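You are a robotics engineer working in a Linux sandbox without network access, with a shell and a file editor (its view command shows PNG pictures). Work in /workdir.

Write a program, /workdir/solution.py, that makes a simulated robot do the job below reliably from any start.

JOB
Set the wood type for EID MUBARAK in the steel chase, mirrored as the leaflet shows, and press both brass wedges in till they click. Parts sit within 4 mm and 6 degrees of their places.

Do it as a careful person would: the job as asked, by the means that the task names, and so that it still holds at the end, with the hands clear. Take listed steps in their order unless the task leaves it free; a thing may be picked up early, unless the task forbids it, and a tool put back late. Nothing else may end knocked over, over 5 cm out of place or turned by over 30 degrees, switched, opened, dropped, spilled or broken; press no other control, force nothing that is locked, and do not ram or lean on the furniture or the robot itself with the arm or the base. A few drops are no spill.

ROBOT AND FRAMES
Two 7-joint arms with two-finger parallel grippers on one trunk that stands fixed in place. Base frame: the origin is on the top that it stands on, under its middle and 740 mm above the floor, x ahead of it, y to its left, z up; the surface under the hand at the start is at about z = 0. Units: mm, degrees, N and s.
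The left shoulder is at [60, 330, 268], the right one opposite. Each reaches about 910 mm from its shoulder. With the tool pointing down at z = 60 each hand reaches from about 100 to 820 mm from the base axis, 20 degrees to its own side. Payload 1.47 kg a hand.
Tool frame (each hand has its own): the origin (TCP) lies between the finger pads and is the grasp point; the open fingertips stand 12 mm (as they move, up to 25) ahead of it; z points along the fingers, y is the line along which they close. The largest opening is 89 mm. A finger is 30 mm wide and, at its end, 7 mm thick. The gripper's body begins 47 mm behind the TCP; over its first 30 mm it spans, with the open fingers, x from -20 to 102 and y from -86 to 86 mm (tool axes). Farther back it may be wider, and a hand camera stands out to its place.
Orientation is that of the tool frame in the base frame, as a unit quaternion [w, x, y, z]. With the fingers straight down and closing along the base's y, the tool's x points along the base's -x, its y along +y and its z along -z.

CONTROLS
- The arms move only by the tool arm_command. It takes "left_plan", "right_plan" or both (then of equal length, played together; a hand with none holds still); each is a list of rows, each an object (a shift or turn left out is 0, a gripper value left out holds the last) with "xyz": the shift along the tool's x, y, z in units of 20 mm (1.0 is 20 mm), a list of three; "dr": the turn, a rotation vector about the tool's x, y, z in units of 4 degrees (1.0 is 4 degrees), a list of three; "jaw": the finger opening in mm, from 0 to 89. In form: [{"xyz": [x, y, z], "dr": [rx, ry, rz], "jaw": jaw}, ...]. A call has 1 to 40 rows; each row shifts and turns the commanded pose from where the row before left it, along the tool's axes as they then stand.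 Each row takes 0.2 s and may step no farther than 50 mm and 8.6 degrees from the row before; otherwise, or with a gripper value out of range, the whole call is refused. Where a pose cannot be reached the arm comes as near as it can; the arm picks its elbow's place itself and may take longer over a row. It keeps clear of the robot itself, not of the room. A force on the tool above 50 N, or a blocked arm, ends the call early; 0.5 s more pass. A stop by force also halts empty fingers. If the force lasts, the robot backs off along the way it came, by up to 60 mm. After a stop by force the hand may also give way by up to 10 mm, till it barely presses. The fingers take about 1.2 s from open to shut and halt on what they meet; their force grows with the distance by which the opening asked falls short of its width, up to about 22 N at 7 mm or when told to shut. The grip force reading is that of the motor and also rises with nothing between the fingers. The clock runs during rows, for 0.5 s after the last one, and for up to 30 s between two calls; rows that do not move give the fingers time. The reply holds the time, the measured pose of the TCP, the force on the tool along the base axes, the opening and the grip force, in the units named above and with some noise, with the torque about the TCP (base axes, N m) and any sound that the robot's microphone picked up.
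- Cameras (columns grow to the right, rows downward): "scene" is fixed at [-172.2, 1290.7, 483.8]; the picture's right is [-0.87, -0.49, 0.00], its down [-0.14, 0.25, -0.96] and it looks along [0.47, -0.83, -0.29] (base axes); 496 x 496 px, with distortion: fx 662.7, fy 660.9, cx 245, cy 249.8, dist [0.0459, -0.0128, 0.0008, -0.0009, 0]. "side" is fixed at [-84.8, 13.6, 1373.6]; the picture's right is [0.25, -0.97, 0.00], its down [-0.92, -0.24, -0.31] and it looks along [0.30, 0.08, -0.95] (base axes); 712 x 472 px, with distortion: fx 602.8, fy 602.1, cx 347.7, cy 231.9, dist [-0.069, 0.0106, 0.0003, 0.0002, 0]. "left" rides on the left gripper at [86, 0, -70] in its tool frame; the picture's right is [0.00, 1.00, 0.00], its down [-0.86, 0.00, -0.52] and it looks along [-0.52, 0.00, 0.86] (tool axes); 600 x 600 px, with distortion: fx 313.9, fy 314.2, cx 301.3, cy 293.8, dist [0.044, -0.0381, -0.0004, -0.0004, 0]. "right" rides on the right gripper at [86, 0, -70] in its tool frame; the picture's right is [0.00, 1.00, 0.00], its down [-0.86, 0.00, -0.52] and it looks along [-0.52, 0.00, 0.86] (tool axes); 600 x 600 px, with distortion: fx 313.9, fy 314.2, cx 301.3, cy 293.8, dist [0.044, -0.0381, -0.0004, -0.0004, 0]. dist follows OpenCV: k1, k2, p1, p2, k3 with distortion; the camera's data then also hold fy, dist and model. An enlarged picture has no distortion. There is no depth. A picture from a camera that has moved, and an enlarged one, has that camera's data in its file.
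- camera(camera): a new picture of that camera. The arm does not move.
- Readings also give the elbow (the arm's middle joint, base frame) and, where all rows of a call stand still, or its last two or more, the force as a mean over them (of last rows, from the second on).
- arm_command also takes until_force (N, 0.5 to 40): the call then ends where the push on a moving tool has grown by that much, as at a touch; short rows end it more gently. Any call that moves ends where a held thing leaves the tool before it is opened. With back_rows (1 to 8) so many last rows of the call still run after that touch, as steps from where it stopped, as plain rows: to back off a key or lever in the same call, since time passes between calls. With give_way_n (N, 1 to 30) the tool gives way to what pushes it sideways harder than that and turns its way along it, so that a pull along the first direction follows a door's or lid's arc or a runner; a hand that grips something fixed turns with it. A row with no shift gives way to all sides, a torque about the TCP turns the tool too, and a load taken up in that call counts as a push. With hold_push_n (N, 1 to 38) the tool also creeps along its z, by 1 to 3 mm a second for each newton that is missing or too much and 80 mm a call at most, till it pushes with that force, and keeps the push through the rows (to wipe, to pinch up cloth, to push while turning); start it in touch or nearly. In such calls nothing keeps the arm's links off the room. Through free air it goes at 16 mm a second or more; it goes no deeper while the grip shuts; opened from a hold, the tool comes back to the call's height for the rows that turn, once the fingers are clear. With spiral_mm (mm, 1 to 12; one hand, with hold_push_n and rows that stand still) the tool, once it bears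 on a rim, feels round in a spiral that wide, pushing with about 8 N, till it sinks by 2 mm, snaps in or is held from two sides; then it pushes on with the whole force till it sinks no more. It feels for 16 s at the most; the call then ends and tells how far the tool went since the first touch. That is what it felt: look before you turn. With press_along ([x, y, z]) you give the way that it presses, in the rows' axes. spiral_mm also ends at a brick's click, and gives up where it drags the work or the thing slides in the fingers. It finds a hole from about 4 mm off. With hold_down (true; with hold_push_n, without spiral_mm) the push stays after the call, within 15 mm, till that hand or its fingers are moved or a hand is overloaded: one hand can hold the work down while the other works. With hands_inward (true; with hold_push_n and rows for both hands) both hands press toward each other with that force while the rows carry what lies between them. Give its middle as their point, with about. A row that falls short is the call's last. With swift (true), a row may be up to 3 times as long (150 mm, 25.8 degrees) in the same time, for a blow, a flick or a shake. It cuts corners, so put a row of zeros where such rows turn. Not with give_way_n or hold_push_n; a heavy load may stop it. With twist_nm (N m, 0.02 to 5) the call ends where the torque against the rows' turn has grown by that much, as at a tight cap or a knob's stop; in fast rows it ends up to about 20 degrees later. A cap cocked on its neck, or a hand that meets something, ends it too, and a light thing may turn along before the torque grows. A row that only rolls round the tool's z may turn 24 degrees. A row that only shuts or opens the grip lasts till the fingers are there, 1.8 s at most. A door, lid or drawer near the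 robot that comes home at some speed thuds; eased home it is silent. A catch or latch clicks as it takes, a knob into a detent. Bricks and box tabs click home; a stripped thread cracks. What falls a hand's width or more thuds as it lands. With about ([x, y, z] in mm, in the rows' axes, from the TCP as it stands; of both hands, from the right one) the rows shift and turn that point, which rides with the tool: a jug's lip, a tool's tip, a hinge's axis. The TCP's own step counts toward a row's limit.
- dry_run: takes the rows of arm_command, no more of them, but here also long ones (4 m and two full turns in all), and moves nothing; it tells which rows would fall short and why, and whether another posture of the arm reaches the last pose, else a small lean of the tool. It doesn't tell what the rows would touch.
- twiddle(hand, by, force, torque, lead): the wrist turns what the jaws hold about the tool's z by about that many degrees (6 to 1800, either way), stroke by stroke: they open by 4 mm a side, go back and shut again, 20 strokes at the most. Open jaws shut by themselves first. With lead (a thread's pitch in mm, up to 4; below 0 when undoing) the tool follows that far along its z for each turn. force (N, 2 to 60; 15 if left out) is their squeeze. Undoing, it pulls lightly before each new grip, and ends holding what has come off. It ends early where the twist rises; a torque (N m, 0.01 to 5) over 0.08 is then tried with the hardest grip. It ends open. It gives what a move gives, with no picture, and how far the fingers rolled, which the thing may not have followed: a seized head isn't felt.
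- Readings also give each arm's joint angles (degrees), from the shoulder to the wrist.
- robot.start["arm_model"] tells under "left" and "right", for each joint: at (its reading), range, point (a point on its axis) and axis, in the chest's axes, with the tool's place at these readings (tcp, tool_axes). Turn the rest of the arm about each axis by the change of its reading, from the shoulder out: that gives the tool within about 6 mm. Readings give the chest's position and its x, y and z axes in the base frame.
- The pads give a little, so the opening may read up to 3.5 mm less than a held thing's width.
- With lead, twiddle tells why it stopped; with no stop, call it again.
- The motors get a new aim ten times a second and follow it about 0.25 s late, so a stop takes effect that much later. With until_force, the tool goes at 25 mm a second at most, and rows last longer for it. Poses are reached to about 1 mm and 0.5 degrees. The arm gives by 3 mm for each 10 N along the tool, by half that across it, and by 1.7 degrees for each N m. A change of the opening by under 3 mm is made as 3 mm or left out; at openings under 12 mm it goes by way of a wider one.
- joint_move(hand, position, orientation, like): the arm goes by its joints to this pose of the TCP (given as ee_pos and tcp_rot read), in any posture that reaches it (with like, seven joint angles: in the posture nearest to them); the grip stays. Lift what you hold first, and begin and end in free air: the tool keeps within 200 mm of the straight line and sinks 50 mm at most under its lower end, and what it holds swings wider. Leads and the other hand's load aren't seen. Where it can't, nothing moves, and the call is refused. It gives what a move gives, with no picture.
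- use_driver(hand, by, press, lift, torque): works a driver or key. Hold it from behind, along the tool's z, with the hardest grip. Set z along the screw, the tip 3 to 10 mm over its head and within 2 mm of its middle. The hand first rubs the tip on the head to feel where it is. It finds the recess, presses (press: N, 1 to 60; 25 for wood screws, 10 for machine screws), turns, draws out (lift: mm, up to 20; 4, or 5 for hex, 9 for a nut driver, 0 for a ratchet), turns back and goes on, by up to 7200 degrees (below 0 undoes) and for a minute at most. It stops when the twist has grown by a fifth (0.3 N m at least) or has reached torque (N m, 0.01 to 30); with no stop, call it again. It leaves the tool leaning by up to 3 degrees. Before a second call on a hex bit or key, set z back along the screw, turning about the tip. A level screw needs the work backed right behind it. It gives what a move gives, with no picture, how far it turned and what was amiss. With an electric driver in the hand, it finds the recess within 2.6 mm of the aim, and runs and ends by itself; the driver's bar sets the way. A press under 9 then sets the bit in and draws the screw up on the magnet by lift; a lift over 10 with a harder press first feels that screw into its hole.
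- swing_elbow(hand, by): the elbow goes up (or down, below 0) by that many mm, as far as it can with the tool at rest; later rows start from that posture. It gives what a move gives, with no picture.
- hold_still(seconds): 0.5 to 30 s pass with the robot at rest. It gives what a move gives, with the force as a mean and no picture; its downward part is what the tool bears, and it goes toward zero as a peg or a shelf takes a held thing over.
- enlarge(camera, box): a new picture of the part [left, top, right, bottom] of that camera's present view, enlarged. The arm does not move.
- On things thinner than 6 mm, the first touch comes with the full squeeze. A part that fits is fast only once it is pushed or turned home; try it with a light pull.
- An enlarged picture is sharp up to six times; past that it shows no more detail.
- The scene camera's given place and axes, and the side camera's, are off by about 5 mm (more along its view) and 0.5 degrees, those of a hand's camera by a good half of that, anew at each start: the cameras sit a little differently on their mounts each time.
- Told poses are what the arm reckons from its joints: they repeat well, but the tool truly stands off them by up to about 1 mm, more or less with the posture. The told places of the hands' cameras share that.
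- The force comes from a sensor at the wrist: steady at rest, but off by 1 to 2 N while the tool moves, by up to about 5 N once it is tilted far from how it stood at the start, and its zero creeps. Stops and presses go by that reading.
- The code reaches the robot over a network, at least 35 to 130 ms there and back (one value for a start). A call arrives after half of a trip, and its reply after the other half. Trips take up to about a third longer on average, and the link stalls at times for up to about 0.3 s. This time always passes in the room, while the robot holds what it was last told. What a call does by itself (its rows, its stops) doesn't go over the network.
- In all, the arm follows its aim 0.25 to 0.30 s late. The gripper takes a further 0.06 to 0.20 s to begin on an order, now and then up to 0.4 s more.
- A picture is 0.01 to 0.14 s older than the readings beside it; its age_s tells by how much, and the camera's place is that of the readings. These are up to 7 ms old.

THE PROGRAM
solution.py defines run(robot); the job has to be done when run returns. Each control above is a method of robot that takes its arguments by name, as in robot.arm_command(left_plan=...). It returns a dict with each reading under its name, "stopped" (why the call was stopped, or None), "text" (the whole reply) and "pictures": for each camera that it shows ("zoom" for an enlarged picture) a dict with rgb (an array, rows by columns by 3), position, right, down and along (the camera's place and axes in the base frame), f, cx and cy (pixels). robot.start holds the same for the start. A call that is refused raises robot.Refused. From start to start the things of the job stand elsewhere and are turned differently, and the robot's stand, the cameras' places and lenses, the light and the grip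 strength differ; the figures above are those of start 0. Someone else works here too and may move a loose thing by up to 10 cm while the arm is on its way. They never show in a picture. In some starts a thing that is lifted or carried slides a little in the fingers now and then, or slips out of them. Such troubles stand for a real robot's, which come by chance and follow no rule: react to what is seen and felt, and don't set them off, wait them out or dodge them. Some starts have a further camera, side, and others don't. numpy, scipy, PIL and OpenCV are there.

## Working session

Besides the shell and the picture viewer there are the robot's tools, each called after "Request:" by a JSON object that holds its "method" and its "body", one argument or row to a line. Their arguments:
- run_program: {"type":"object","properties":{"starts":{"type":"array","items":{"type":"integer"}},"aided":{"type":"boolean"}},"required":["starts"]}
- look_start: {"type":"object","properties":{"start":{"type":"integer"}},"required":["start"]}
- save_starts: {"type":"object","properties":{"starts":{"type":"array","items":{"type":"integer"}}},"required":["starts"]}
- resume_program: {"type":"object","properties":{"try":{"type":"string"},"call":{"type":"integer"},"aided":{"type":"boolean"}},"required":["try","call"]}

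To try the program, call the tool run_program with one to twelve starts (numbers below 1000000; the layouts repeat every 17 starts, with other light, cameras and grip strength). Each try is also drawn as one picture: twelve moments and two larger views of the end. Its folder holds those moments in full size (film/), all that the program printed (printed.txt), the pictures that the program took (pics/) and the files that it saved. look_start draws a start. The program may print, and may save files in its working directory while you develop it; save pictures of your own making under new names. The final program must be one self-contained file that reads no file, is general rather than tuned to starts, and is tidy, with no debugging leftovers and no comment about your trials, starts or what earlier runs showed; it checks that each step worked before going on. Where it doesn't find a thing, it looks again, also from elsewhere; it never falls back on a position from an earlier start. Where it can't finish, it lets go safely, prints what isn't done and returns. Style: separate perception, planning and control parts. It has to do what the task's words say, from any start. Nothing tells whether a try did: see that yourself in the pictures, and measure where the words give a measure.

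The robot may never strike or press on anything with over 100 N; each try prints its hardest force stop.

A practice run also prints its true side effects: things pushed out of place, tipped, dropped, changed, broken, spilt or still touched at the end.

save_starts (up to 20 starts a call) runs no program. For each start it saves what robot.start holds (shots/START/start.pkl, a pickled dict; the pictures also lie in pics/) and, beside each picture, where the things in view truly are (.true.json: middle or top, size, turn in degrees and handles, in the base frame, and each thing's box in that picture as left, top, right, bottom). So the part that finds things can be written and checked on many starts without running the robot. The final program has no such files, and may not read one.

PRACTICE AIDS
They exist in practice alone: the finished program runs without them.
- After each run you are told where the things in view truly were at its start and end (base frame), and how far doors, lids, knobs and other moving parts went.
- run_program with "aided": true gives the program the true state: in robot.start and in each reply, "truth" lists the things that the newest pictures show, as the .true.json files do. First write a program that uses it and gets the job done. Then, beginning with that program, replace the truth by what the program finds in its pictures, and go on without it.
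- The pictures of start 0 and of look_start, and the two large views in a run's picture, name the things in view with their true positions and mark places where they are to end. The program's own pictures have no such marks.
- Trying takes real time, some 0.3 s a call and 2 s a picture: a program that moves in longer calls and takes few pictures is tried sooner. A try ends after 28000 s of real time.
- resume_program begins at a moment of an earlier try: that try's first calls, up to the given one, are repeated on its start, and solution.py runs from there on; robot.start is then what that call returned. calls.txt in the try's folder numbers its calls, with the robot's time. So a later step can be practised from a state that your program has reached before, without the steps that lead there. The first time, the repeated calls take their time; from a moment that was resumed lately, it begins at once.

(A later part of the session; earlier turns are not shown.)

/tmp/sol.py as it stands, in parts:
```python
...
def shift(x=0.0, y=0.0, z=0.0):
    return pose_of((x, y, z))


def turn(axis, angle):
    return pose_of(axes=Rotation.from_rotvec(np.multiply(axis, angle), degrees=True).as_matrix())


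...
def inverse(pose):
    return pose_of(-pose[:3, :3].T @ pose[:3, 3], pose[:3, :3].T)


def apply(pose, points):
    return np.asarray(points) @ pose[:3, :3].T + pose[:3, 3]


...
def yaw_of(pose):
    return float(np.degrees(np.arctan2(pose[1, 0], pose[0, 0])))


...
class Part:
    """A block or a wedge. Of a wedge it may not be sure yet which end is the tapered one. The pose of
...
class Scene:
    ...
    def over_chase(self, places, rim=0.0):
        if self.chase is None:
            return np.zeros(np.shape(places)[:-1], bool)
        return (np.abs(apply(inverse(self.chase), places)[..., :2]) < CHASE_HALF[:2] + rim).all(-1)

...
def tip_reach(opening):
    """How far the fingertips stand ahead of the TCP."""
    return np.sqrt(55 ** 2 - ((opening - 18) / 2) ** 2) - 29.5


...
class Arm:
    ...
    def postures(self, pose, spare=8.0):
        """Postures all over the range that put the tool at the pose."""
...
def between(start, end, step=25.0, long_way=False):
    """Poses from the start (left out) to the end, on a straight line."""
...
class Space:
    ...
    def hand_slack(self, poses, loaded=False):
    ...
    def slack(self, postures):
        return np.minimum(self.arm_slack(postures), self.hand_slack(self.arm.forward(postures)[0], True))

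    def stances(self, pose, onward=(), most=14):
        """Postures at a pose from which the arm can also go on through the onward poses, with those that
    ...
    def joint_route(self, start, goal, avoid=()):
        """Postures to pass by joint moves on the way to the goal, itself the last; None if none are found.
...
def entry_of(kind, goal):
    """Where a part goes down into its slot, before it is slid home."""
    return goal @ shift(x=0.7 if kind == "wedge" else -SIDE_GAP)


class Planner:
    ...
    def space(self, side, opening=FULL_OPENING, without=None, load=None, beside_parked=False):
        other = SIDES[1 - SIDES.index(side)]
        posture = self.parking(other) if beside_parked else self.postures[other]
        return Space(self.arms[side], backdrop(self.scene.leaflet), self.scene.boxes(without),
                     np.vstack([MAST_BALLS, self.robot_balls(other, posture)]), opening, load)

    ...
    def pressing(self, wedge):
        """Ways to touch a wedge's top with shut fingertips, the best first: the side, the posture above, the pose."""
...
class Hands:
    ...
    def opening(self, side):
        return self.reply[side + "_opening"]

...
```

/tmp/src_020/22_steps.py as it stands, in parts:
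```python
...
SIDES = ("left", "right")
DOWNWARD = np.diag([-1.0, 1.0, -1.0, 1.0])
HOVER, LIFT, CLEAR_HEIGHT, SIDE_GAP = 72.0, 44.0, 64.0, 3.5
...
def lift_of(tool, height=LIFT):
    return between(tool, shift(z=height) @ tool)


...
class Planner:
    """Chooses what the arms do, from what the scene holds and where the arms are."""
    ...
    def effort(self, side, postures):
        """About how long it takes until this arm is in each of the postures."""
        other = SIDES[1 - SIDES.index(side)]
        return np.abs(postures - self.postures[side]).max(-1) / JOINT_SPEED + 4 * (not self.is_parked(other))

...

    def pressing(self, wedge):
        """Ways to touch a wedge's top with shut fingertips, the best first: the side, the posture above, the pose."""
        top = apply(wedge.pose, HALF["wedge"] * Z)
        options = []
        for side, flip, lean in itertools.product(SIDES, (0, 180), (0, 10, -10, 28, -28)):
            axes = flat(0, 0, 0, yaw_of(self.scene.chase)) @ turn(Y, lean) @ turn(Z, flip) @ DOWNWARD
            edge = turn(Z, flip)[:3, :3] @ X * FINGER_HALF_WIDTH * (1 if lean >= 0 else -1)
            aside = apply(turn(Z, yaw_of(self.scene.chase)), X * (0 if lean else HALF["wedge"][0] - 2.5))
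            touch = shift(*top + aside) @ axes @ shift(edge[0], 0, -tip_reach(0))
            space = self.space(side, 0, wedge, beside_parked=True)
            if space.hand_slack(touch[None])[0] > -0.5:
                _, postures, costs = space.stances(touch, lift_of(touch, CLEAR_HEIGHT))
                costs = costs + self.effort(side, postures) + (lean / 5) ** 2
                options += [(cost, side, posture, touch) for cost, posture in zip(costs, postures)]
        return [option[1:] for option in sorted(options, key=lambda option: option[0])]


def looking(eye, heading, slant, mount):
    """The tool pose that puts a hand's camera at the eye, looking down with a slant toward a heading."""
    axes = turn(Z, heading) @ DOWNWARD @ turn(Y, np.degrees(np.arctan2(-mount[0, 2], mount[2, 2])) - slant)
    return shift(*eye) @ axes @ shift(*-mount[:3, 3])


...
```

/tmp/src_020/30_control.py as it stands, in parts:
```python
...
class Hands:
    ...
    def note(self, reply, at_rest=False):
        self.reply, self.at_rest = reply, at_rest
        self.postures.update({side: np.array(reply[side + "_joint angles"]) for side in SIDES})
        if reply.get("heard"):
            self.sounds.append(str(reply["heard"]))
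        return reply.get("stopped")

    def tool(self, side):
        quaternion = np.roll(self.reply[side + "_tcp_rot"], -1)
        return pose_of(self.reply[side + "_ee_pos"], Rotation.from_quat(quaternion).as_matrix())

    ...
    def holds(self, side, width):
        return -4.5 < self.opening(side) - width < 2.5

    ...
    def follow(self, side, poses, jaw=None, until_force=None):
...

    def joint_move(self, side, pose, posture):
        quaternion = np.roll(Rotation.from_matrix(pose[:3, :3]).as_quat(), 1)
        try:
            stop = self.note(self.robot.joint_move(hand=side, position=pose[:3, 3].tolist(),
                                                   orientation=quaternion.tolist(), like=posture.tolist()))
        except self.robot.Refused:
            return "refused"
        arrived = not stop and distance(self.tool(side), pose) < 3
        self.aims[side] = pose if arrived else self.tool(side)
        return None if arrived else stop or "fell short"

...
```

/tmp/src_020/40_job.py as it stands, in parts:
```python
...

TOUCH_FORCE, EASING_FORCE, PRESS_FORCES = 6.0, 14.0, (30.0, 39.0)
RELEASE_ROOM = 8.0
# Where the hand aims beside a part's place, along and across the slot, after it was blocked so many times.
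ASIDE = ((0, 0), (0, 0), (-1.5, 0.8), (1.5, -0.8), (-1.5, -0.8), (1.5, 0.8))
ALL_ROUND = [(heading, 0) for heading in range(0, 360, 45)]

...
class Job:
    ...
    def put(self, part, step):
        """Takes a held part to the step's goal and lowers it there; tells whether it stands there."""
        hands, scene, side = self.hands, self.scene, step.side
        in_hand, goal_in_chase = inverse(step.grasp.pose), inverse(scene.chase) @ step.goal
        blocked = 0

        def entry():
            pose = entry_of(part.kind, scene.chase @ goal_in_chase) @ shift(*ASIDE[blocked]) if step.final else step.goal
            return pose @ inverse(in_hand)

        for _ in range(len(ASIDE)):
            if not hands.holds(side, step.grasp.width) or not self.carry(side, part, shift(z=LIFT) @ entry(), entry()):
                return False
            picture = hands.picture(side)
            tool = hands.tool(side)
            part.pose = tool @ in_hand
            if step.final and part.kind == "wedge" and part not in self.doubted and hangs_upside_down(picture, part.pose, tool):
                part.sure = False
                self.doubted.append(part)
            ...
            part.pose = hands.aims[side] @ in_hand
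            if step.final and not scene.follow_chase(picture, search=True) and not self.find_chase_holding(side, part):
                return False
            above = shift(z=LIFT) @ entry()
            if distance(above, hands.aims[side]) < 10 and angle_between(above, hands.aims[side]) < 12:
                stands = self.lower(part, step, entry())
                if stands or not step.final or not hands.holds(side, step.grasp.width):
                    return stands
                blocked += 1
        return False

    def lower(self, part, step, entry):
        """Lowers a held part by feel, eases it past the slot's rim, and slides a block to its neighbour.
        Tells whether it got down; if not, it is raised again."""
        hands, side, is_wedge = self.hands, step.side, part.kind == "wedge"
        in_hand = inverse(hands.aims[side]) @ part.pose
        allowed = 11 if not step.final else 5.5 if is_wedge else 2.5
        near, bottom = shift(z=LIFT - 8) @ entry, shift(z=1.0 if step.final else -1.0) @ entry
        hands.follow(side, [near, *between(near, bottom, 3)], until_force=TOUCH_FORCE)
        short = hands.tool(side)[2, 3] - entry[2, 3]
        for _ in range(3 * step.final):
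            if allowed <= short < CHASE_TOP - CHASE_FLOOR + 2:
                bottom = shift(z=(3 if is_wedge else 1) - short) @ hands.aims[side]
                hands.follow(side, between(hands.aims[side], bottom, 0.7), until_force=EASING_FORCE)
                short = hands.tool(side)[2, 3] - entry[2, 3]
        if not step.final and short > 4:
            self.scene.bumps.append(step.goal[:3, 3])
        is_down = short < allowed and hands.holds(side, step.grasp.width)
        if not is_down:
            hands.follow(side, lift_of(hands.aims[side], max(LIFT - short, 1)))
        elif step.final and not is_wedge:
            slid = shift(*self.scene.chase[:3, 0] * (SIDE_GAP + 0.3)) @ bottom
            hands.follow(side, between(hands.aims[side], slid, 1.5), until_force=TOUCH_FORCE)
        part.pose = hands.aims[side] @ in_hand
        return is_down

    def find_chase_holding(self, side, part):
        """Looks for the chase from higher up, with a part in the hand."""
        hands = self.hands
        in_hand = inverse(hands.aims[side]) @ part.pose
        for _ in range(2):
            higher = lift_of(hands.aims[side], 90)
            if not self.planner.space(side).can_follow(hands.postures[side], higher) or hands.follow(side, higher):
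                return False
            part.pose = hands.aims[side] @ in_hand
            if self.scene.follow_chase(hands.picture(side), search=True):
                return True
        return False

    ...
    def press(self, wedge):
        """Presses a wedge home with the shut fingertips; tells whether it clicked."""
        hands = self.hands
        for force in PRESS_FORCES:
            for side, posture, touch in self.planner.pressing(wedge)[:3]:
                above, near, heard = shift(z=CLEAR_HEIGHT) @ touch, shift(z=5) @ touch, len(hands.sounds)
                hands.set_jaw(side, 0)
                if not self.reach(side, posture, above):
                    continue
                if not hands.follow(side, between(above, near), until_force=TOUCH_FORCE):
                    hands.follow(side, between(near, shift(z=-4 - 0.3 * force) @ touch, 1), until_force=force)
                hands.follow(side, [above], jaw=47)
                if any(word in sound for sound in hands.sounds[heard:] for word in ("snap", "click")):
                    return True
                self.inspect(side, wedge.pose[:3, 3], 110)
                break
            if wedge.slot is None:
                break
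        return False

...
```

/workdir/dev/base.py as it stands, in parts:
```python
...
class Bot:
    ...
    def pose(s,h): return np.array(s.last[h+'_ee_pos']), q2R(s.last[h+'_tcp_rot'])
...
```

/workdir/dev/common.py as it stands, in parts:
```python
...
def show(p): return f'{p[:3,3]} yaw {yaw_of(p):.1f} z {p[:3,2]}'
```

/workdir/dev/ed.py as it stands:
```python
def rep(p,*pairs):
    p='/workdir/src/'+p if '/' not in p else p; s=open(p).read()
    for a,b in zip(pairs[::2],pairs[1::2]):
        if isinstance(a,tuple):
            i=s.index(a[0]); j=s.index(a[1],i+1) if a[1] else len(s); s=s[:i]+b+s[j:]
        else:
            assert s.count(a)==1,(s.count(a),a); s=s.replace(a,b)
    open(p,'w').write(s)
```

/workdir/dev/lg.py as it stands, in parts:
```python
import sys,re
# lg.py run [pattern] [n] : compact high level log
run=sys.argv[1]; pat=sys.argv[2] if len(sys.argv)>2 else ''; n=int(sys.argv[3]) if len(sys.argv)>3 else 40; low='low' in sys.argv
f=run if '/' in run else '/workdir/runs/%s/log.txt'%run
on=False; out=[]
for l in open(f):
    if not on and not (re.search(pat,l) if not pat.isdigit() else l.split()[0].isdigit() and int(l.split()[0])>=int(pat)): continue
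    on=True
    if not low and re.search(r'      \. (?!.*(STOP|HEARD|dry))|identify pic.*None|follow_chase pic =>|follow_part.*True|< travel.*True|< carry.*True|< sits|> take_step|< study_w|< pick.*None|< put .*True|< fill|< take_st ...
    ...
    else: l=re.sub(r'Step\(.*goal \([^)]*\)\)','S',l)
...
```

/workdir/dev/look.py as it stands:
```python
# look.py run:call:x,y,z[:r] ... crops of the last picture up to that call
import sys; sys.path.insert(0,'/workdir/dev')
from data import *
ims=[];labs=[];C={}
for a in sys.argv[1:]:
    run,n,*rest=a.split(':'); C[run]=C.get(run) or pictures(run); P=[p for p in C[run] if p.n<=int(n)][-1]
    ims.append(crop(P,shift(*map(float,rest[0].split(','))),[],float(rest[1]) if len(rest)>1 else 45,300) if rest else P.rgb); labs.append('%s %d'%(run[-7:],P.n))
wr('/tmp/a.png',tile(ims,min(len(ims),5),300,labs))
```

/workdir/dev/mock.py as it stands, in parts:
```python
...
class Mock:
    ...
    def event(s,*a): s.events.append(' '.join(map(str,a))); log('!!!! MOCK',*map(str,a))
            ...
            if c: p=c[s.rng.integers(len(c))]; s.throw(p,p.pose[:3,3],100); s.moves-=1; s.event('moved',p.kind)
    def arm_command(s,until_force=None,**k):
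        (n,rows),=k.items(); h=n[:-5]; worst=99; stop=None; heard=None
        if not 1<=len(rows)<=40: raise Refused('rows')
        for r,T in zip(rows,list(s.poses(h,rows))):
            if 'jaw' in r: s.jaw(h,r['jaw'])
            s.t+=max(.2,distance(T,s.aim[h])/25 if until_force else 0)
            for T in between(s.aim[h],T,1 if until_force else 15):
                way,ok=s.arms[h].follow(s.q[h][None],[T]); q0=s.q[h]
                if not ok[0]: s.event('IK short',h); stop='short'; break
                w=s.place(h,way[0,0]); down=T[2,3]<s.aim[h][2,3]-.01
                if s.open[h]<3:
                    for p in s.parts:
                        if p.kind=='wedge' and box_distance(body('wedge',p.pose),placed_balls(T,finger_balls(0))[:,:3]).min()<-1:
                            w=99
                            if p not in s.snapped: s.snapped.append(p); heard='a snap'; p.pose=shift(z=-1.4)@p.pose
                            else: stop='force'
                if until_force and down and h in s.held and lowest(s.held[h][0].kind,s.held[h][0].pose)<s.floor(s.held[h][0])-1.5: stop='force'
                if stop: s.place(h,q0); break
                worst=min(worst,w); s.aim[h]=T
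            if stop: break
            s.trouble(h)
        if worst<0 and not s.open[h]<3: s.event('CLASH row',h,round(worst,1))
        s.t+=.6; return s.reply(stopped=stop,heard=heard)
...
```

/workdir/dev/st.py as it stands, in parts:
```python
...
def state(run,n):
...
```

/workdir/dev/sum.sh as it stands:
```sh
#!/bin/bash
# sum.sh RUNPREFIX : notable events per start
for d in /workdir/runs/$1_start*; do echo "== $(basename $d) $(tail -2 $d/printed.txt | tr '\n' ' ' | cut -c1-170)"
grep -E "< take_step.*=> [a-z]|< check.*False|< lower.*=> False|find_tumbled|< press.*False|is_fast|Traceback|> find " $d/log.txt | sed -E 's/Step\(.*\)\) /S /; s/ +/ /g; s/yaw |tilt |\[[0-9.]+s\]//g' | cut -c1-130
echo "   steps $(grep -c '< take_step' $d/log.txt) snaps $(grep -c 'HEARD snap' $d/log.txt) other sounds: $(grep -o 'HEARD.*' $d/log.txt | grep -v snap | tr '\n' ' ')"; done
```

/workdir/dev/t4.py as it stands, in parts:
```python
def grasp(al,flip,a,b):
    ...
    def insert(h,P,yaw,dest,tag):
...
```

```bash
cd /workdir && cat > /tmp/p1.py <<'E'
import sys; sys.path.insert(0,'/workdir/dev')
from st import *
job=state('020_start17',215)
pl=job.planner; S=job.scene
print({k:np.round(v) for k,v in job.hands.postures.items()})
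pickle.dump((job.start,S.leaflet,S.chase,S.boards,[(p.kind,p.pose,p.sure) for p in S.parts],job.hands.postures,job.hands.aims),open('/tmp/s17.pkl','wb'))
w=[p for p in S.parts if p.kind=='wedge' and S.over_chase(p.pose[:3,3])][0]
print(show(w.pose),show(S.chase))
for side,posture,touch in pl.pressing(w)[:14]:
    sp=pl.space(side,0,w,beside_parked=True)
    print(side,np.round(posture),show(touch),sp.hand_slack(np.array([shift(z=h)@touch for h in (0,5,15,30,45,64)])))
print(pl.space('left',job.hands.opening('left')).slack(job.hands.postures['left'][None]),pl.space('right',job.hands.opening('right')).slack(job.hands.postures['right'][None]))
E
python3 /tmp/p1.py; python3 dev/lg.py 020_start17 205 40 low q | cut -c1-200
```

```text
{'left': array([ -77.,  -25.,   -3.,  125.,   -1.,   80., -139.]), 'right': array([58., 35., 18., 90.,  2., 61., 68.])}
[199.35 248.48  15.97] yaw 4.0 z [ 0. -0.  1.] [263.57 224.91  -0.49] yaw 4.2 z [-0. -0.  1.]
right [72. 32.  2. 91.  9. 61. 65.] [188.96 247.67  53.46] yaw 4.2 z [-0.17 -0.01 -0.98] [  1.99   0.89  -0.69  -1.38  -7.21 -11.68]
right [52. 35. 28. 91. -7. 60. 76.] [188.96 247.67  53.46] yaw 4.2 z [-0.17 -0.01 -0.98] [  1.99   0.89  -0.69  -1.38  -7.21 -11.68]
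right [ 36.  44.  51.  90. -26.  64.  87.] [188.96 247.67  53.46] yaw 4.2 z [-0.17 -0.01 -0.98] [  1.99   0.89  -0.69  -1.38  -7.21 -11.68]
right [ 25.  62.  74.  88. -50.  76.  99.] [188.96 247.67  53.46] yaw 4.2 z [-0.17 -0.01 -0.98] [  1.99   0.89  -0.69  -1.38  -7.21 -11.68]
right [  52.   35.   28.   91.   -7.   60. -104.] [188.96 247.67  53.46] yaw -175.8 z [-0.17 -0.01 -0.98] [ 1.99  0.89 -0.69 -1.38 -2.99 -6.96]
right [  72.   32.    2.   91.    9.   61. -115.] [188.96 247.67  53.46] yaw -175.8 z [-0.17 -0.01 -0.98] [ 1.99  0.89 -0.69 -1.38 -2.99 -6.96]
right [ 36.  44.  51.  90. -26.  64. -93.] [188.96 247.67  53.46] yaw -175.8 z [-0.17 -0.01 -0.98] [ 1.99  0.89 -0.69 -1.38 -2.99 -6.96]
right [ 25.  62.  74.  88. -50.  76. -81.] [188.96 247.67  53.46] yaw -175.8 z [-0.17 -0.01 -0.98] [ 1.99  0.89 -0.69 -1.38 -2.99 -6.96]
right [-148.  -49. -121.   89.  -33.   67.   91.] [188.96 247.67  53.46] yaw 4.2 z [-0.17 -0.01 -0.98] [  1.99   0.89  -0.69  -1.38  -7.21 -11.68]
right [-148.  -49. -121.   89.  -33.   67.  -89.] [188.96 247.67  53.46] yaw -175.8 z [-0.17 -0.01 -0.98] [ 1.99  0.89 -0.69 -1.38 -2.99 -6.96]
right [-134.  -38. -144.   91.  -13.   61. -101.] [188.96 247.67  53.46] yaw -175.8 z [-0.17 -0.01 -0.98] [ 1.99  0.89 -0.69 -1.38 -2.99 -6.96]
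right [-134.  -38. -144.   91.  -13.   61.   79.] [188.96 247.67  53.46] yaw 4.2 z [-0.17 -0.01 -0.98] [  1.99   0.89  -0.69  -1.38  -7.21 -11.68]
right [-156.  -71.  -95.   87.  -61.   83.  104.] [188.96 247.67  53.46] yaw 4.2 z [-0.17 -0.01 -0.98] [  1.99   0.89  -0.69  -1.38  -7.21 -11.68]
right [-156.  -71.  -95.   87.  -61.   83.  -76.] [188.96 247.67  53.46] yaw -175.8 z [-0.17 -0.01 -0.98] [ 1.99  0.89 -0.69 -1.38 -2.99 -6.96]
[-11.3] [-7.3]
205 328.4 . arm right n=2 [367.1, 92.4, 88.4] o=33.7 F [1.1, -0.5, -1.1] q [37, 32, 23, 98, -18, 68, -10]
205 328.4 <k wedge(368.7 95.9 59.2 76.8 0.3) S => None
207 331.4 . arm right n=10 [195.9, 248.7, 88.8] o=33.7 F [0.4, -0.5, -1] q [57, 38, 19, 89, 3, 60, 67]
207 331.4 < carry right wedge(199.1 249.5 59 4.3 0.1) (195.7 249.3 88.4 4.4 164.9) (195.7 249.3 44.4 4.4 164.9) => True
208 332.6 . hold_still {'seconds': 0.6}
209 332.6 . camera {'camera': 'right'}
209 332.6 < follow_held wedge(198.2 249 58.6 4.4 2.1) (195.5 249 88.5 4.5 164.7) => True
209 332.6 < follow_chase => True (263 225.1 -0.5 4.2 0.3)
210 336.2 . arm right n=13 [194.6, 248.1, 45.8] o=33.7 F [0.4, -0.6, -0.4] q [59, 41, 18, 92, 1, 53, 68]
210 336.2 < lower wedge(198.4 248.3 15.8 4.2 0.3) S (194.5 248.2 44.6 4.4 167) => True
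210 336.2 < put wedge(198.4 248.3 15.8 4.2 0.3) S => True
211 337.2 . arm right n=1 jaw=41.7 [194.7, 248.2, 45.8] o=42 F [0.4, -0.7, 0] q [59, 41, 18, 92, 1, 53, 68]
212 338.4 . arm right n=3 [195, 247.7, 110.2] o=42 F [0.8, -0.3, -0.1] q [58, 35, 18, 90, 2, 61, 68]
213 339.6 . hold_still {'seconds': 0.6}
214 339.6 . enlarge {'camera': 'right', 'box': [97, 34, 503, 440]}
214 339.6 < follow_chase => True (263.6 224.9 -0.5 4.2 0.4)
214 339.6 < follow_part wedge(199.4 248.5 16 4 0.3) => True
214 339.6 < follow_part star(224.1 250.6 16.4 3.8 0.6) => True
214 339.6 < follow_part D(253.9 252.7 17 4.1 0.4) => True
214 339.6 < identify False [182, 192, 26] => None
214 339.6 < identify False [212, 184, 26] => None
214 339.6 < identify False [238, 186, 26] => None
214 339.6 < identify False [260, 188, 26] => None
214 339.6 < identify False [150, 308, 26] => None
214 339.6 < identify False [126, 318, 26] => None
214 339.6 < misfit star(224.1 250.6 16.4 3.8 0.6) => [[1.6, 0.6, 0.5] 0.55]
214 339.6 < misfit D(253.9 252.7 17 4.1 0.4) => [[1.6, 0.5, 1] 0.42]
214 339.6 < take_step wedge(199.4 248.5 16 4 0.3) S => None
214 339.6 < misfit wedge(199.4 248.5 16 4 0.3) => [[1.1, 0.3, 1.2] 0.60]
214 339.6 < fill => None [21.2s]
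214 339.6 > press wedge(199.4 248.5 16 4 0.3)
215 342 . arm right n=1 jaw=0 [194.7, 247.9, 109.8] o=0 F [0.8, -0.4, 0.1] q [58, 35, 18, 90, 2, 61, 68]
215 342 < travel right [72.3, 32.3, 2.4, 90.9, 9.3, 60.7, 65.3] (189 247.7 117.5 4.2 170) => False
216 342.9 . arm right n=1 jaw=0 [194.8, 247.9, 109.8] o=0 F [0.9, -0.4, 0.1] q [58, 35, 18, 90, 2, 61, 68]
216 342.9 < travel right [51.8, 35.4, 28.4, 90.9, -7.5, 60.5, 75.7] (189 247.7 117.5 4.2 170) => False
217 343.7 . arm right n=1 jaw=0 [194.7, 247.9, 109.8] o=0 F [0.7, -0.4, 0.1] q [58, 35, 18, 90, 2, 61, 68]
217 343.7 < travel right [35.7, 44.3, 51.4, 90, -26.2, 64.3, 86.9] (189 247.7 117.5 4.2 170) => False
218 344.6 . arm right n=1 jaw=0 [194.7, 247.9, 109.8] o=0 F [0.7, -0.5, 0] q [58, 35, 18, 90, 2, 61, 68]
218 344.6 < travel right [72.3, 32.3, 2.4, 90.9, 9.3, 60.7, 65.3] (189 247.7 117.5 4.2 170) => False
219 345.5 . arm right n=1 jaw=0 [194.8, 247.9, 109.8] o=0 F [0.7, -0.4, 0.1] q [58, 35, 18, 90, 2, 61, 68]
```

```bash
cd /workdir && python3 - <<'E'
import sys; sys.path.insert(0,'dev')
from ed import rep
rep('22_steps.py',('    def pressing(self, wedge):','def looking('),'''    def pressing(self, wedge):
        """Ways to touch a wedge's top with an edge of the shut fingertips, the best first.
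        Each is a side, the posture above the wedge and the pose at the touch."""
        top, along = apply(wedge.pose, HALF["wedge"] * Z), turn(Z, yaw_of(self.scene.chase))
        options = []
        for side, flip, lean in itertools.product(SIDES, (0, 180), (0, 10, -10, 19, -19, 28, -28)):
            edge = FINGER_HALF_WIDTH * (1 if lean >= 0 else -1) * (-1 if flip else 1)
            aside = apply(along, X * (0 if lean else HALF["wedge"][0] - 2.5))
            touch = shift(*top + aside) @ along @ turn(Y, lean) @ turn(Z, flip) @ DOWNWARD
            touch = touch @ shift(edge, 0, -tip_reach(0))
            space = self.space(side, 0, wedge, beside_parked=True)
            slack = space.hand_slack(np.array([touch, *lift_of(touch, CLEAR_HEIGHT)]))
            if slack[0] > -0.5 and slack.min() > -7.5:
                _, postures, costs = space.stances(touch, lift_of(touch, CLEAR_HEIGHT))
                costs = costs + self.effort(side, postures) + (lean / 5) ** 2 - 2 * min(slack.min(), 0)
                options += [(costs[k], side, postures[k], touch) for k in np.argsort(costs)[:2]]
        return [option[1:] for option in sorted(options, key=lambda option: option[0])]


''')
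E
cat > /tmp/p2.py <<'E'
import sys; sys.path.insert(0,'/workdir/dev')
from st import *
start,leaf,chase,boards,parts,postures,aims=pk('/tmp/s17.pkl')
S=Scene(); S.leaflet,S.chase,S.boards=leaf,chase,boards; S.parts=[Part(*p) for p in parts]
pl=Planner(start,S,postures)
w=[p for p in S.parts if p.kind=='wedge' and S.over_chase(p.pose[:3,3])][0]
for side,posture,touch in pl.pressing(w)[:14]:
    sp=pl.space(side,0,w,beside_parked=True)
    print(side,np.round(posture),show(touch),sp.hand_slack(np.array([shift(z=h)@touch for h in (0,5,15,30,45,64)])), pl.space(side,0).joint_route(postures[side],posture) is not None)
E
python3 /tmp/p2.py; python3 dev/lg.py 020_start17 219 60 | cut -c1-160
```

```text
right [63. 36. 10. 86. 12. 67. 62.] [193.3  247.99  54.76] yaw 4.2 z [-0.32 -0.02 -0.95] [ 6.4   7.98 15.    8.82  3.73  0.5 ] True
right [44. 41. 36. 86. -6. 66. 73.] [193.3  247.99  54.76] yaw 4.2 z [-0.32 -0.02 -0.95] [ 6.4   7.98 15.    8.82  3.73  0.5 ] True
left [  89.  -33.  -39.  161.  153.  -49. -102.] [189.43 247.71  51.23] yaw 4.2 z [ 0.  0. -1.] [ 2.17  3.91 13.12 27.93 40.47 40.9 ] False
right [  44.   41.   36.   86.   -6.   66. -107.] [193.3  247.99  54.76] yaw -175.8 z [-0.32 -0.02 -0.95] [ 6.4   7.98 15.   21.91 13.32  1.29] True
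right [  63.   36.   10.   86.   12.   67. -118.] [193.3  247.99  54.76] yaw -175.8 z [-0.32 -0.02 -0.95] [ 6.4   7.98 15.   21.91 13.32  1.29] True
left [ -15.  -29.   33.  160. -158.  -46.    4.] [189.43 247.71  51.23] yaw -175.8 z [ 0.  0. -1.] [ 2.17  3.91 13.12 22.27 22.62 22.56] False
left [ 89. -33. -39. 161. 153. -49.  78.] [189.43 247.71  51.23] yaw -175.8 z [ 0.  0. -1.] [ 2.17  3.91 13.12 22.27 22.62 22.56] False
left [104. -42. -47. 163. 143. -55. -87.] [189.43 247.71  51.23] yaw 4.2 z [ 0.  0. -1.] [ 2.17  3.91 13.12 27.93 40.47 40.9 ] False
left [ 102.  -34.  -59.  156.  154.  -54. -109.] [188.96 247.67  53.46] yaw 4.2 z [-0.17 -0.01 -0.98] [ 7.17  7.98 15.   28.9  54.02 53.88] False
left [102. -34. -59. 155. 154. -54.  71.] [188.96 247.67  53.46] yaw -175.8 z [-0.17 -0.01 -0.98] [ 7.17  7.98 15.   28.16 28.03 27.91] False
right [  52.   35.   28.   91.   -7.   60. -104.] [188.96 247.67  53.46] yaw -175.8 z [-0.17 -0.01 -0.98] [ 1.99  0.89 -0.69 -1.38 -2.99 -6.96] False
left [112. -48. -62. 158. 142. -61. -91.] [188.96 247.67  53.46] yaw 4.2 z [-0.17 -0.01 -0.98] [ 7.17  7.98 15.   28.9  54.02 53.88] False
right [  72.   32.    2.   91.    9.   61. -115.] [188.96 247.67  53.46] yaw -175.8 z [-0.17 -0.01 -0.98] [ 1.99  0.89 -0.69 -1.38 -2.99 -6.96] False
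left [113. -48. -62. 158. 142. -61.  89.] [188.96 247.67  53.46] yaw -175.8 z [-0.17 -0.01 -0.98] [ 7.17  7.98 15.   28.16 28.03 27.91] False
219 345.5 < travel right [51.8, 35.4, 28.4, 90.9, -7.5, 60.5, 75.7] (189 247.7 117.5 4.2 170) => False
220 346.3 < travel right [35.7, 44.3, 51.4, 90, -26.2, 64.3, 86.9] (189 247.7 117.5 4.2 170) => False
220 346.3 < press wedge(199.4 248.5 16 4 0.3) => False
220 346.3 > is_fast wedge(199.4 248.5 16 4 0.3)
220 346.3 < clearing wedge(199.4 248.5 16 4 0.3) [] => S
223 349.1 < misfit star(224 250.7 16.2 3.9 0.6) => [[1.1, 0.4, 0.5] 0.47]
233 366 < lower wedge(368 96 9.5 4 0) S (365 95.9 39.7 4.1 164.2) => True
237 369.4 < is_fast wedge?(368.6 96 10.2 4.2 0.7) => False
237 369.4 > check list5
240 372.6 < misfit crescent(317 257.5 16.2 3.9 0) => [[-0, -0.2, 0.7] 0.26]
240 372.6 < misfit I(273.1 254.7 16.2 4.2 0) => [[0.6, 0.3, 0.8] 0.10]
240 372.6 < misfit D(253.7 253.4 16.5 4.1 0.1) => [[1, 0.4, 1] 0.20]
240 372.6 < misfit E(290.6 256 16.3 4.1 0.3) => [[0.3, 0.2, 0.8] 0.37]
243 375.9 < misfit crescent(316.9 257.5 16.4 4.2 0.1) => [[-0, 0.1, 0.7] 0.43]
243 375.9 < misfit I(273.1 254.7 16.3 4 0.3) => [[0.8, 0.5, 0.8] 0.16]
243 375.9 < misfit star(223.8 251.1 15.6 3.8 0.7) => [[0.9, 0.4, 0.4] 0.55]
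243 375.9 < misfit D(253.7 253.3 16.4 4.1 0.1) => [[1.1, 0.5, 1] 0.28]
243 375.9 < misfit E(290.6 255.8 16.5 4.2 0.1) => [[0.5, 0.4, 0.9] 0.35]
243 375.9 < check list5 => True
243 375.9 > fill slot:wedge
243 375.9 < misfit wedge?(368.6 96 10.2 4.2 0.7) => [[158.4, -164.7, -4.3] 0.37]
243 375.9 > study_wedge wedge?(368.6 96 10.2 4.2 0.7)
246 380 < find_taper wedge(368.5 96.1 10.2 4 0) => None
246 380 < next_step wedge(368.5 96.1 10.2 4 0) [] => Step(5.8 right (1, 15, 1) final=True g=[-3.5 0. 29.3] open 47 goal (198.7 248.8 14.1 4.2 0.3))
259 399.6 < lower wedge(198.8 248.9 14.8 4 0.5) S (195.2 248.8 43.3 4.3 166.5) => True
263 403.1 < misfit star(223.9 250.6 16.1 3.7 0.6) => [[1.3, 0.5, 0.4] 0.57]
263 403.1 < misfit D(253.7 252.8 16.9 4.1 0.2) => [[1.4, 0.5, 1] 0.15]
263 403.1 < misfit wedge(199.1 248.8 14.6 4.1 0.5) => [[0.7, 0.5, -0.1] 0.31]
263 403.1 > press wedge(199.1 248.8 14.6 4.1 0.5)
270 422.9 . arm left n=18 [189.7, 247.4, 50.2] o=0 F [-0.2, -0.2, 1.3] STOP stopped in row 14 (left hand): the force on the tool changed by as much as was asked
271 424.4 < press wedge(199.1 248.8 14.6 4.1 0.5) => True
271 424.4 > fill slot:M
271 424.4 < misfit M(405.4 -23 19.5 -110.5 0) => [[32.2, -229.4, 3.9] 114.62]
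271 424.4 < next_step M(405.4 -23 19.5 -110.5 0) [] => Step(8.5 left (1, 15, 1) final=True g=[ 4.5 0. 28.2] open 47 goal (356.8 203.5 16 4.1 0.2))
284 447.5 < lower M(357.9 204.8 17.3 4.4 0.3) S (358.3 204.7 44.2 4.7 165.2) => True
288 451.2 < misfit crescent(316.8 257.9 16.6 4.5 0.2) => [[-0.5, -0.1, 0.6] 0.17]
288 451.2 < misfit M(357.5 205.1 17 4.5 0.3) => [[-0.2, 0.1, 0.9] 0.17]
288 451.2 > fill slot:U
288 451.2 < misfit U(517.4 506.1 11.5 -160.7 0) => [[213.9, 288, -4.8] 165.11]
288 451.2 < next_step U(517.4 506.1 11.5 -160.7 0) [] => Step(9.6 left (1, 15, 0) final=True g=[-3.8 0. 28.4] open 47 goal (326.3 202.5 16 4.4 0.2))
302 473.9 < lower U(325.6 201.5 17 4.3 0.2) S (317.7 201 44.3 -175.8 165.8) => True
306 477.3 < misfit crescent(317.1 257.5 16.2 4.3 0.2) => [[0.3, 0, 0.6] 0.64]
306 477.3 < misfit M(357.1 204.7 16.9 4.5 0.1) => [[0.3, 0.5, 0.8] 0.52]
306 477.3 < misfit I(273.4 254.5 16.3 4.4 0.1) => [[1.1, 0.3, 0.8] 0.60]
306 477.3 < misfit D(253.9 253 16.5 4.3 0.1) => [[1.4, 0.2, 1.1] 0.54]
306 477.3 < misfit E(290.7 255.7 16.3 4.4 0.1) => [[0.7, 0.2, 0.8] 0.60]
306 477.3 < misfit U(325.7 201.7 16.7 4.4 0.4) => [[0.2, -0.2, 0.7] 0.77]
306 477.3 > fill slot:B
306 477.3 < misfit B(279.3 84.3 11.5 96.8 0) => [[-28.3, -113.9, -5.2] 92.67]
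306 477.3 < next_step B(279.3 84.3 11.5 96.8 0) [] => Step(11.1 right (1, 0, 1) final=True g=[-4. 0. 28.4] open 47 goal (299.2 200 15.9 4.2 0.5))
321 503.3 . arm right n=13 [288.3, 199.2, 45.7] o=34 F [0.5, -0.5, 0.4] STOP stopped in row 13 (right hand): the force on the tool changed by as much as was ask
325 508.2 < lower B(294.6 199 53.4 4.3 0.2) S (288.6 199.3 42.6 4.4 174.6) => False
334 519.4 . arm right n=4 [292.2, 200, 43.3] o=34 F [0.2, -1.9, 1.5] STOP stopped in row 4 (right hand): the force on the tool changed by as much as was asked; 
334 519.4 < lower B(299.1 200.4 16.2 4.1 0.2) S (289.3 199.2 42.8 4.4 173.8) => True
338 522.8 < misfit crescent(317.3 256.9 17.1 4.3 0.3) => [[0.1, -0.5, 0.4] 0.40]
338 522.8 < misfit M(357.2 204.4 17.2 4.2 0.5) => [[-0.3, 0.1, 0.5] 0.41]
338 522.8 < misfit I(273.9 254.1 17.3 4.2 0.1) => [[1.2, 0, 0.8] 0.30]
338 522.8 < misfit U(325.8 201.5 17 4 0.5) => [[-0.4, -0.4, 0.4] 0.43]
338 522.8 < misfit E(291.1 255.3 17.2 4.1 0.3) => [[0.6, -0.1, 0.6] 0.48]
338 522.8 < misfit B(298.6 200.2 17.2 4.2 0.4) => [[-1.2, 0.3, 0.6] 0.64]
```

```bash
cd /workdir && dev/sum.sh 020 | cut -c1-150; grep -h "misfit wedge" runs/020_start*/log.txt | awk -F'=> ' '{print $2}' | awk -F'[][,]' '{if ($3>-6 && $3<6 && $4<6 && $4>-6) print $3,$4,$5}' | tr '\n' ';'
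```

```text
== 020_start17 Done: the type is set and both wedges are pressed home. sim 746 s, real 1122 s, 476 calls 
 36 47.1 > find fn the chase
 220 346.3 < press wedge(199.4 248.5 16.0 4.0 0.3) => False  
 220 346.3 > is_fast wedge(199.4 248.5 16.0 4.0 0.3)
 237 369.4 < is_fast wedge?(368.6 96.0 10.2 4.2 0.7) => False  
 325 508.2 < lower B(294.6 199.0 53.4 4.3 0.2) S (288.6 199.3 42.6 4.4 174.6) => False  
   steps 20 snaps 2 other sounds: 
== 020_start18 Done: the type is set and both wedges are pressed home. sim 566 s, real 887 s, 374 calls 
 30 36.8 > find fn the chase
   steps 17 snaps 2 other sounds: 
== 020_start19 Done: the type is set and both wedges are pressed home. sim 724 s, real 1083 s, 458 calls 
 34 44.6 > find fn the chase
 54 76.2 < take_step crescent(170.2 -296.7 11.5 -75.4 0.0) S => unreachable  
 204 333.0 < take_step wedge(174.7 -112.4 46.7 -180.0 50.0) S => lost  
 387 612.9 < take_step K(442.8 219.4 60.8 137.8 0.3) S => lost  
   steps 22 snaps 2 other sounds: 
== 020_start20 Done: the type is set and both wedges are pressed home. sim 729 s, real 1101 s, 492 calls 
 37 44.3 > find fn the chase
 67 92.5 < take_step E(430.0 317.4 19.6 47.5 0.0) S => missed  
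 70 95.2 < take_step E(430.0 317.4 19.6 47.5 0.0) S => elsewhere  
 251 345.6 < take_step wedge(184.8 51.6 52.3 -15.6 7.1) S => lost  
   steps 25 snaps 2 other sounds: 
== 020_start22 Done: the type is set and both wedges are pressed home. sim 921 s, real 1314 s, 585 calls 
 25 29.7 > find fn the chase
 46 65.8 < take_step E(353.1 121.1 11.7 89.7 0.0) S => elsewhere  
 75 111.8 < take_step I(149.8 -171.3 11.5 67.1 0.0) S => unreachable  
 84 130.1 < take_step I(150.1 -172.2 11.5 67.3 0.0) S => missed  
 87 132.7 < take_step I(150.1 -172.2 11.5 67.3 0.0) S => elsewhere  
 170 284.7 < check list5 => False  
 237 385.1 < take_step wedge(320.2 32.4 10.2 -87.6 0.1) S => unreachable  
 237 385.1 < take_step wedge(320.2 32.4 10.2 -87.6 0.1) S => unreachable  
 237 385.1 < take_step wedge(320.2 32.4 10.2 -87.6 0.1) S => unreachable  
 237 385.1 < take_step wedge(320.2 32.4 10.2 -87.6 0.1) S => unreachable  
 270 431.9 < lower wedge(320.3 47.9 54.5 -87.1 0.1) S (320.6 48.0 38.6 2.9 179.6) => False  
 274 435.7 < take_step wedge(320.3 47.9 54.5 -87.1 0.1) S => lost  
 417 657.0 < lower R(174.1 168.6 60.3 -88.0 0.9) S (172.8 165.9 46.1 -87.5 152.6) => False  
 426 670.3 < lower R(173.3 168.3 60.2 -88.2 0.8) S (173.4 167.7 45.1 -89.6 155.4) => False  
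 435 684.0 < lower R(173.9 169.9 60.4 -88.0 0.6) S (173.7 169.8 46.3 -89.0 157.4) => False  
 444 698.8 < lower R(170.8 165.4 60.3 -88.0 0.5) S (172.9 167.3 45.5 -90.6 159.3) => False  
 453 712.2 < lower R(174.9 170.6 60.4 -88.0 1.6) S (172.8 173.3 44.1 -90.2 165.3) => False  
 459 718.7 < lower R(173.8 166.7 60.3 -88.5 0.7) S (175.0 172.1 43.2 -90.2 169.2) => False  
 466 728.8 < take_step R(417.7 32.5 13.9 -90.4 0.2) S => unreachable  
   steps 31 snaps 2 other sounds: 
== 020_start24 Not finished: the I was not found (not in its place: E, I, D, star, wedge, M, U, B, A, R, A, K, wedge; wedges pressed home: 0 of 2). si
 53 58.0 > find fn the chase
 86 103.8 < take_step E(378.1 -19.4 60.8 -84.4 0.5) S => lost  
 142 179.7 > find fn the I None
 175 220.3 < take_step I(383.5 -67.6 60.3 -144.6 0.3) S => lost  
 178 223.3 < find_tumbled pic I [383.5, -67.6, 60.3] 108 => None  
 181 231.0 < find_tumbled pic I [383.5, -67.6, 60.3] 108 => None  
 184 238.7 < find_tumbled pic I [383.5, -67.6, 60.3] 108 => None  
 187 246.5 < find_tumbled pic I [383.5, -67.6, 60.3] 108 => None  
 187 246.5 > find fn the I [383.5, -67.6, 60.3]
   steps 6 snaps 0 other sounds: 
== 020_start26 Done: the type is set and both wedges are pressed home. sim 754 s, real 1147 s, 495 calls 
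 30 34.6 > find fn the chase
 33 40.0 < take_step crescent(153.9 40.9 11.6 -95.2 0.0) S => elsewhere  
 47 59.2 < lower crescent(353.0 41.8 59.7 -87.8 0.4) S (353.6 52.2 41.9 -87.7 179.3) => False  
 51 62.6 < take_step crescent(353.0 41.8 59.7 -87.8 0.4) S => lost  
 102 128.7 < take_step I(239.1 34.1 60.4 16.8 0.4) S => lost  
 289 424.4 < take_step A(136.2 114.4 60.5 47.2 0.0) S => lost  
 321 465.9 < take_step R(261.0 127.3 60.0 -111.8 0.2) S => lost  
 324 468.9 < find_tumbled pic R [261.0, 127.3, 60.0] 108 => None  
 327 474.9 < find_tumbled pic R [261.0, 127.3, 60.0] 108 => None  
 330 482.4 < find_tumbled pic R [261.0, 127.3, 60.0] 108 => None  
 333 488.8 < find_tumbled pic R [261.0, 127.3, 60.0] 108 => None  
 336 496.4 < find_tumbled pic R [261.0, 127.3, 60.0] 108 => None  
 339 507.0 < find_tumbled pic R [261.0, 127.3, 60.0] 108 => None  
 339 507.0 < take_step R(226.2 107.7 12.6 26.3 90.0) S => unreachable  
 339 507.0 < take_step R(226.2 107.7 12.6 26.3 90.0) S => unreachable  
   steps 26 snaps 2 other sounds: 
== 020_start27 Done: the type is set and both wedges are pressed home. sim 603 s, real 921 s, 447 calls 
 103 97.1 > find fn the chase
 214 257.7 < take_step wedge(464.6 -384.0 7.4 -90.9 90.6) S => unreachable  
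 265 342.2 < take_step M(142.9 6.1 11.6 108.5 0.0) S => unreachable  
   steps 18 snaps 2 other sounds: 
== 020_start29 Done: the type is set and both wedges are pressed home. sim 643 s, real 1020 s, 476 calls 
 24 27.6 > find fn the chase
   steps 24 snaps 2 other sounds: 
== 020_start31 Done: the type is set and both wedges are pressed home. sim 638 s, real 987 s, 419 calls 
 35 41.9 > find fn the chase
 389 596.0 < lower wedge(301.1 281.6 58.9 -90.1 0.3) S (301.0 283.2 43.0 89.7 164.3) => False  
 395 602.0 < lower wedge(300.6 281.2 58.9 -90.0 0.3) S (301.4 282.8 43.8 89.7 163.1) => False  
   steps 18 snaps 2 other sounds: 
1.1  0.3  1.2;0.7  0.5  -0.1;-0.5  0.0  1.2;0.4  0.0  1.5;-0.3  -0.2  1.4;-0.3  -0.0  2.2;-0.6  -0.1  2.7;-1.5  0.3  3.1;0.0  1.3  2.8;1.5  0.4  2.8;0.7  -0.0  1.0;0.6  0.6  0.8;0.6  0.4  1.3;1.2  0.5  3.7;-0.6  -0.2  3.0;-0.2  0.3  3.4;-0.6  0.3  1.3;0.4  0.1  1.4;-0.8  -0.3  2.7;0.9  0.2  1.2;0.2  0.6  1.6;-0.7  0.5  2.7;-0.2  2.0  2.6;0.4  0.4  2.4;0.0  -0.1  0.7;-0.1  0.2  3.0;-0.5  0.0  1.5;
```

```bash
cd /workdir && python3 - <<'E'
import sys; sys.path.insert(0,'dev')
from ed import rep
rep('30_control.py','''    def joint_move(self, side, pose, posture):''','''    def feel_round(self, side, push, radius):
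        """Presses a held part down and feels round in a spiral until it sinks."""
        down = -self.aims[side][2, :3]
        self.note(self.robot.arm_command(**{side + "_plan": [{}, {}]}, hold_push_n=push, spiral_mm=radius,
                                         press_along=down.tolist()))
        self.aims[side] = self.tool(side)

    def joint_move(self, side, pose, posture):''')
rep('40_job.py',
'''TOUCH_FORCE, EASING_FORCE, PRESS_FORCES = 6.0, 14.0, (30.0, 39.0)
RELEASE_ROOM = 8.0
# Where the hand aims beside a part's place, along and across the slot, after it was blocked so many times.
ASIDE = ((0, 0), (0, 0), (-1.5, 0.8), (1.5, -0.8), (-1.5, -0.8), (1.5, 0.8))
''','''SLIDE_FORCE, TOUCH_FORCE, FEELING_FORCE, EASING_FORCE, PRESS_FORCES = 5.0, 6.0, 8.0, 14.0, (30.0, 39.0)
RELEASE_ROOM = 8.0
''',
'''        blocked = 0

        def entry():
            pose = entry_of(part.kind, scene.chase @ goal_in_chase) @ shift(*ASIDE[blocked]) if step.final else step.goal
            return pose @ inverse(in_hand)

        for _ in range(len(ASIDE)):''','''
        def entry():
            return (entry_of(part.kind, scene.chase @ goal_in_chase) if step.final else step.goal) @ inverse(in_hand)

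        for _ in range(4):''',
'''                blocked += 1
''','',
('    def lower(self, part, step, entry):','    def find_chase_holding'),'''    def lower(self, part, step, entry):
        """Lowers a held part by feel and slides a block toward its neighbour.
        Tells whether it got down; if not, it is raised again."""
        hands, side = self.hands, step.side
        in_hand = inverse(hands.aims[side]) @ part.pose
        near, bottom = shift(z=LIFT - 8) @ entry, shift(z=1.0 if step.final else -1.0) @ entry
        hands.follow(side, [near, *between(near, bottom, 3)], until_force=TOUCH_FORCE)
        if step.final:
            self.work_in(side, entry[2, 3], 3.0 if part.kind == "wedge" else 1.0)
        short = hands.tool(side)[2, 3] - entry[2, 3]
        if not step.final and short > 4:
            self.scene.bumps.append(step.goal[:3, 3])
        is_down = short < (5.5 if step.final else 11) and hands.holds(side, step.grasp.width)
        if not is_down:
            hands.follow(side, lift_of(hands.aims[side], max(LIFT - short, 1)))
        elif step.final and part.kind != "wedge":
            start, ahead = shift(z=max(1 - short, 0)) @ hands.aims[side], self.scene.chase[:3, 0]
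            way = SIDE_GAP + 1 - (start - entry)[:3, 3] @ ahead
            hands.follow(side, between(start, shift(*way * ahead) @ start, 1), until_force=SLIDE_FORCE)
        part.pose = hands.aims[side] @ in_hand
        return is_down

    def work_in(self, side, home, proud):
        """Works a held part down that has met the slot's rim or a neighbour: straight on, else feeling
        round. The hand is to end at the height of its home, and so much proud of it."""
        hands, depth = self.hands, CHASE_TOP - CHASE_FLOOR
        for _ in range(2):
            short = hands.tool(side)[2, 3] - home
            if proud + 2 < short < depth + 2:
                start = hands.aims[side]
                hands.follow(side, between(start, shift(z=proud - short) @ start, 0.7), until_force=EASING_FORCE)
            if 6 < hands.tool(side)[2, 3] - home < 26:
                hands.feel_round(side, FEELING_FORCE, 3.5)

''',
'''self.planner.pressing(wedge)[:3]''','''self.planner.pressing(wedge)[:6]''')
rep('dev/mock.py' if 0 else '/workdir/dev/mock.py','''    def arm_command(s,until_force=None,**k):
''','''    def arm_command(s,until_force=None,hold_push_n=None,spiral_mm=None,press_along=None,**k):
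        if spiral_mm: s.event('spiral')
''')
E
grep -n "ASIDE" src/*.py
```

```text
(no output)
```

```bash
cd /workdir && python3 - <<'E'
import sys; sys.path.insert(0,'dev')
from ed import rep
rep('40_job.py','''            self.work_in(side, entry[2, 3], 3.0 if part.kind == "wedge" else 1.0)''','''            self.work_in(step, entry[2, 3], 3.0 if part.kind == "wedge" else 1.0)''',
('    def work_in(self, side, home, proud):','    def find_chase_holding'),'''    def work_in(self, step, home, proud):
        """Works a held part down that has met the slot's rim or a neighbour: straight on, else feeling
        round. The hand is to end so much proud of its home height."""
        hands, side = self.hands, step.side

        def is_short(least, most):
            return least < hands.tool(side)[2, 3] - home < most and hands.holds(side, step.grasp.width)

        for _ in range(2):
            if is_short(proud + 2, CHASE_TOP - CHASE_FLOOR + 2):
                bottom = shift(z=home + proud - hands.tool(side)[2, 3]) @ hands.aims[side]
                hands.follow(side, between(hands.aims[side], bottom, 0.7), until_force=EASING_FORCE)
            if is_short(6, 26):
                hands.feel_round(side, FEELING_FORCE, 3.5)

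''')
E
python3 dev/look.py 020_start24:175 020_start24:178 020_start24:181 020_start24:184 020_start24:187 020_start26:324 020_start26:327 020_start26:330 020_start26:333 020_start26:336
```

```text
(no output)
```

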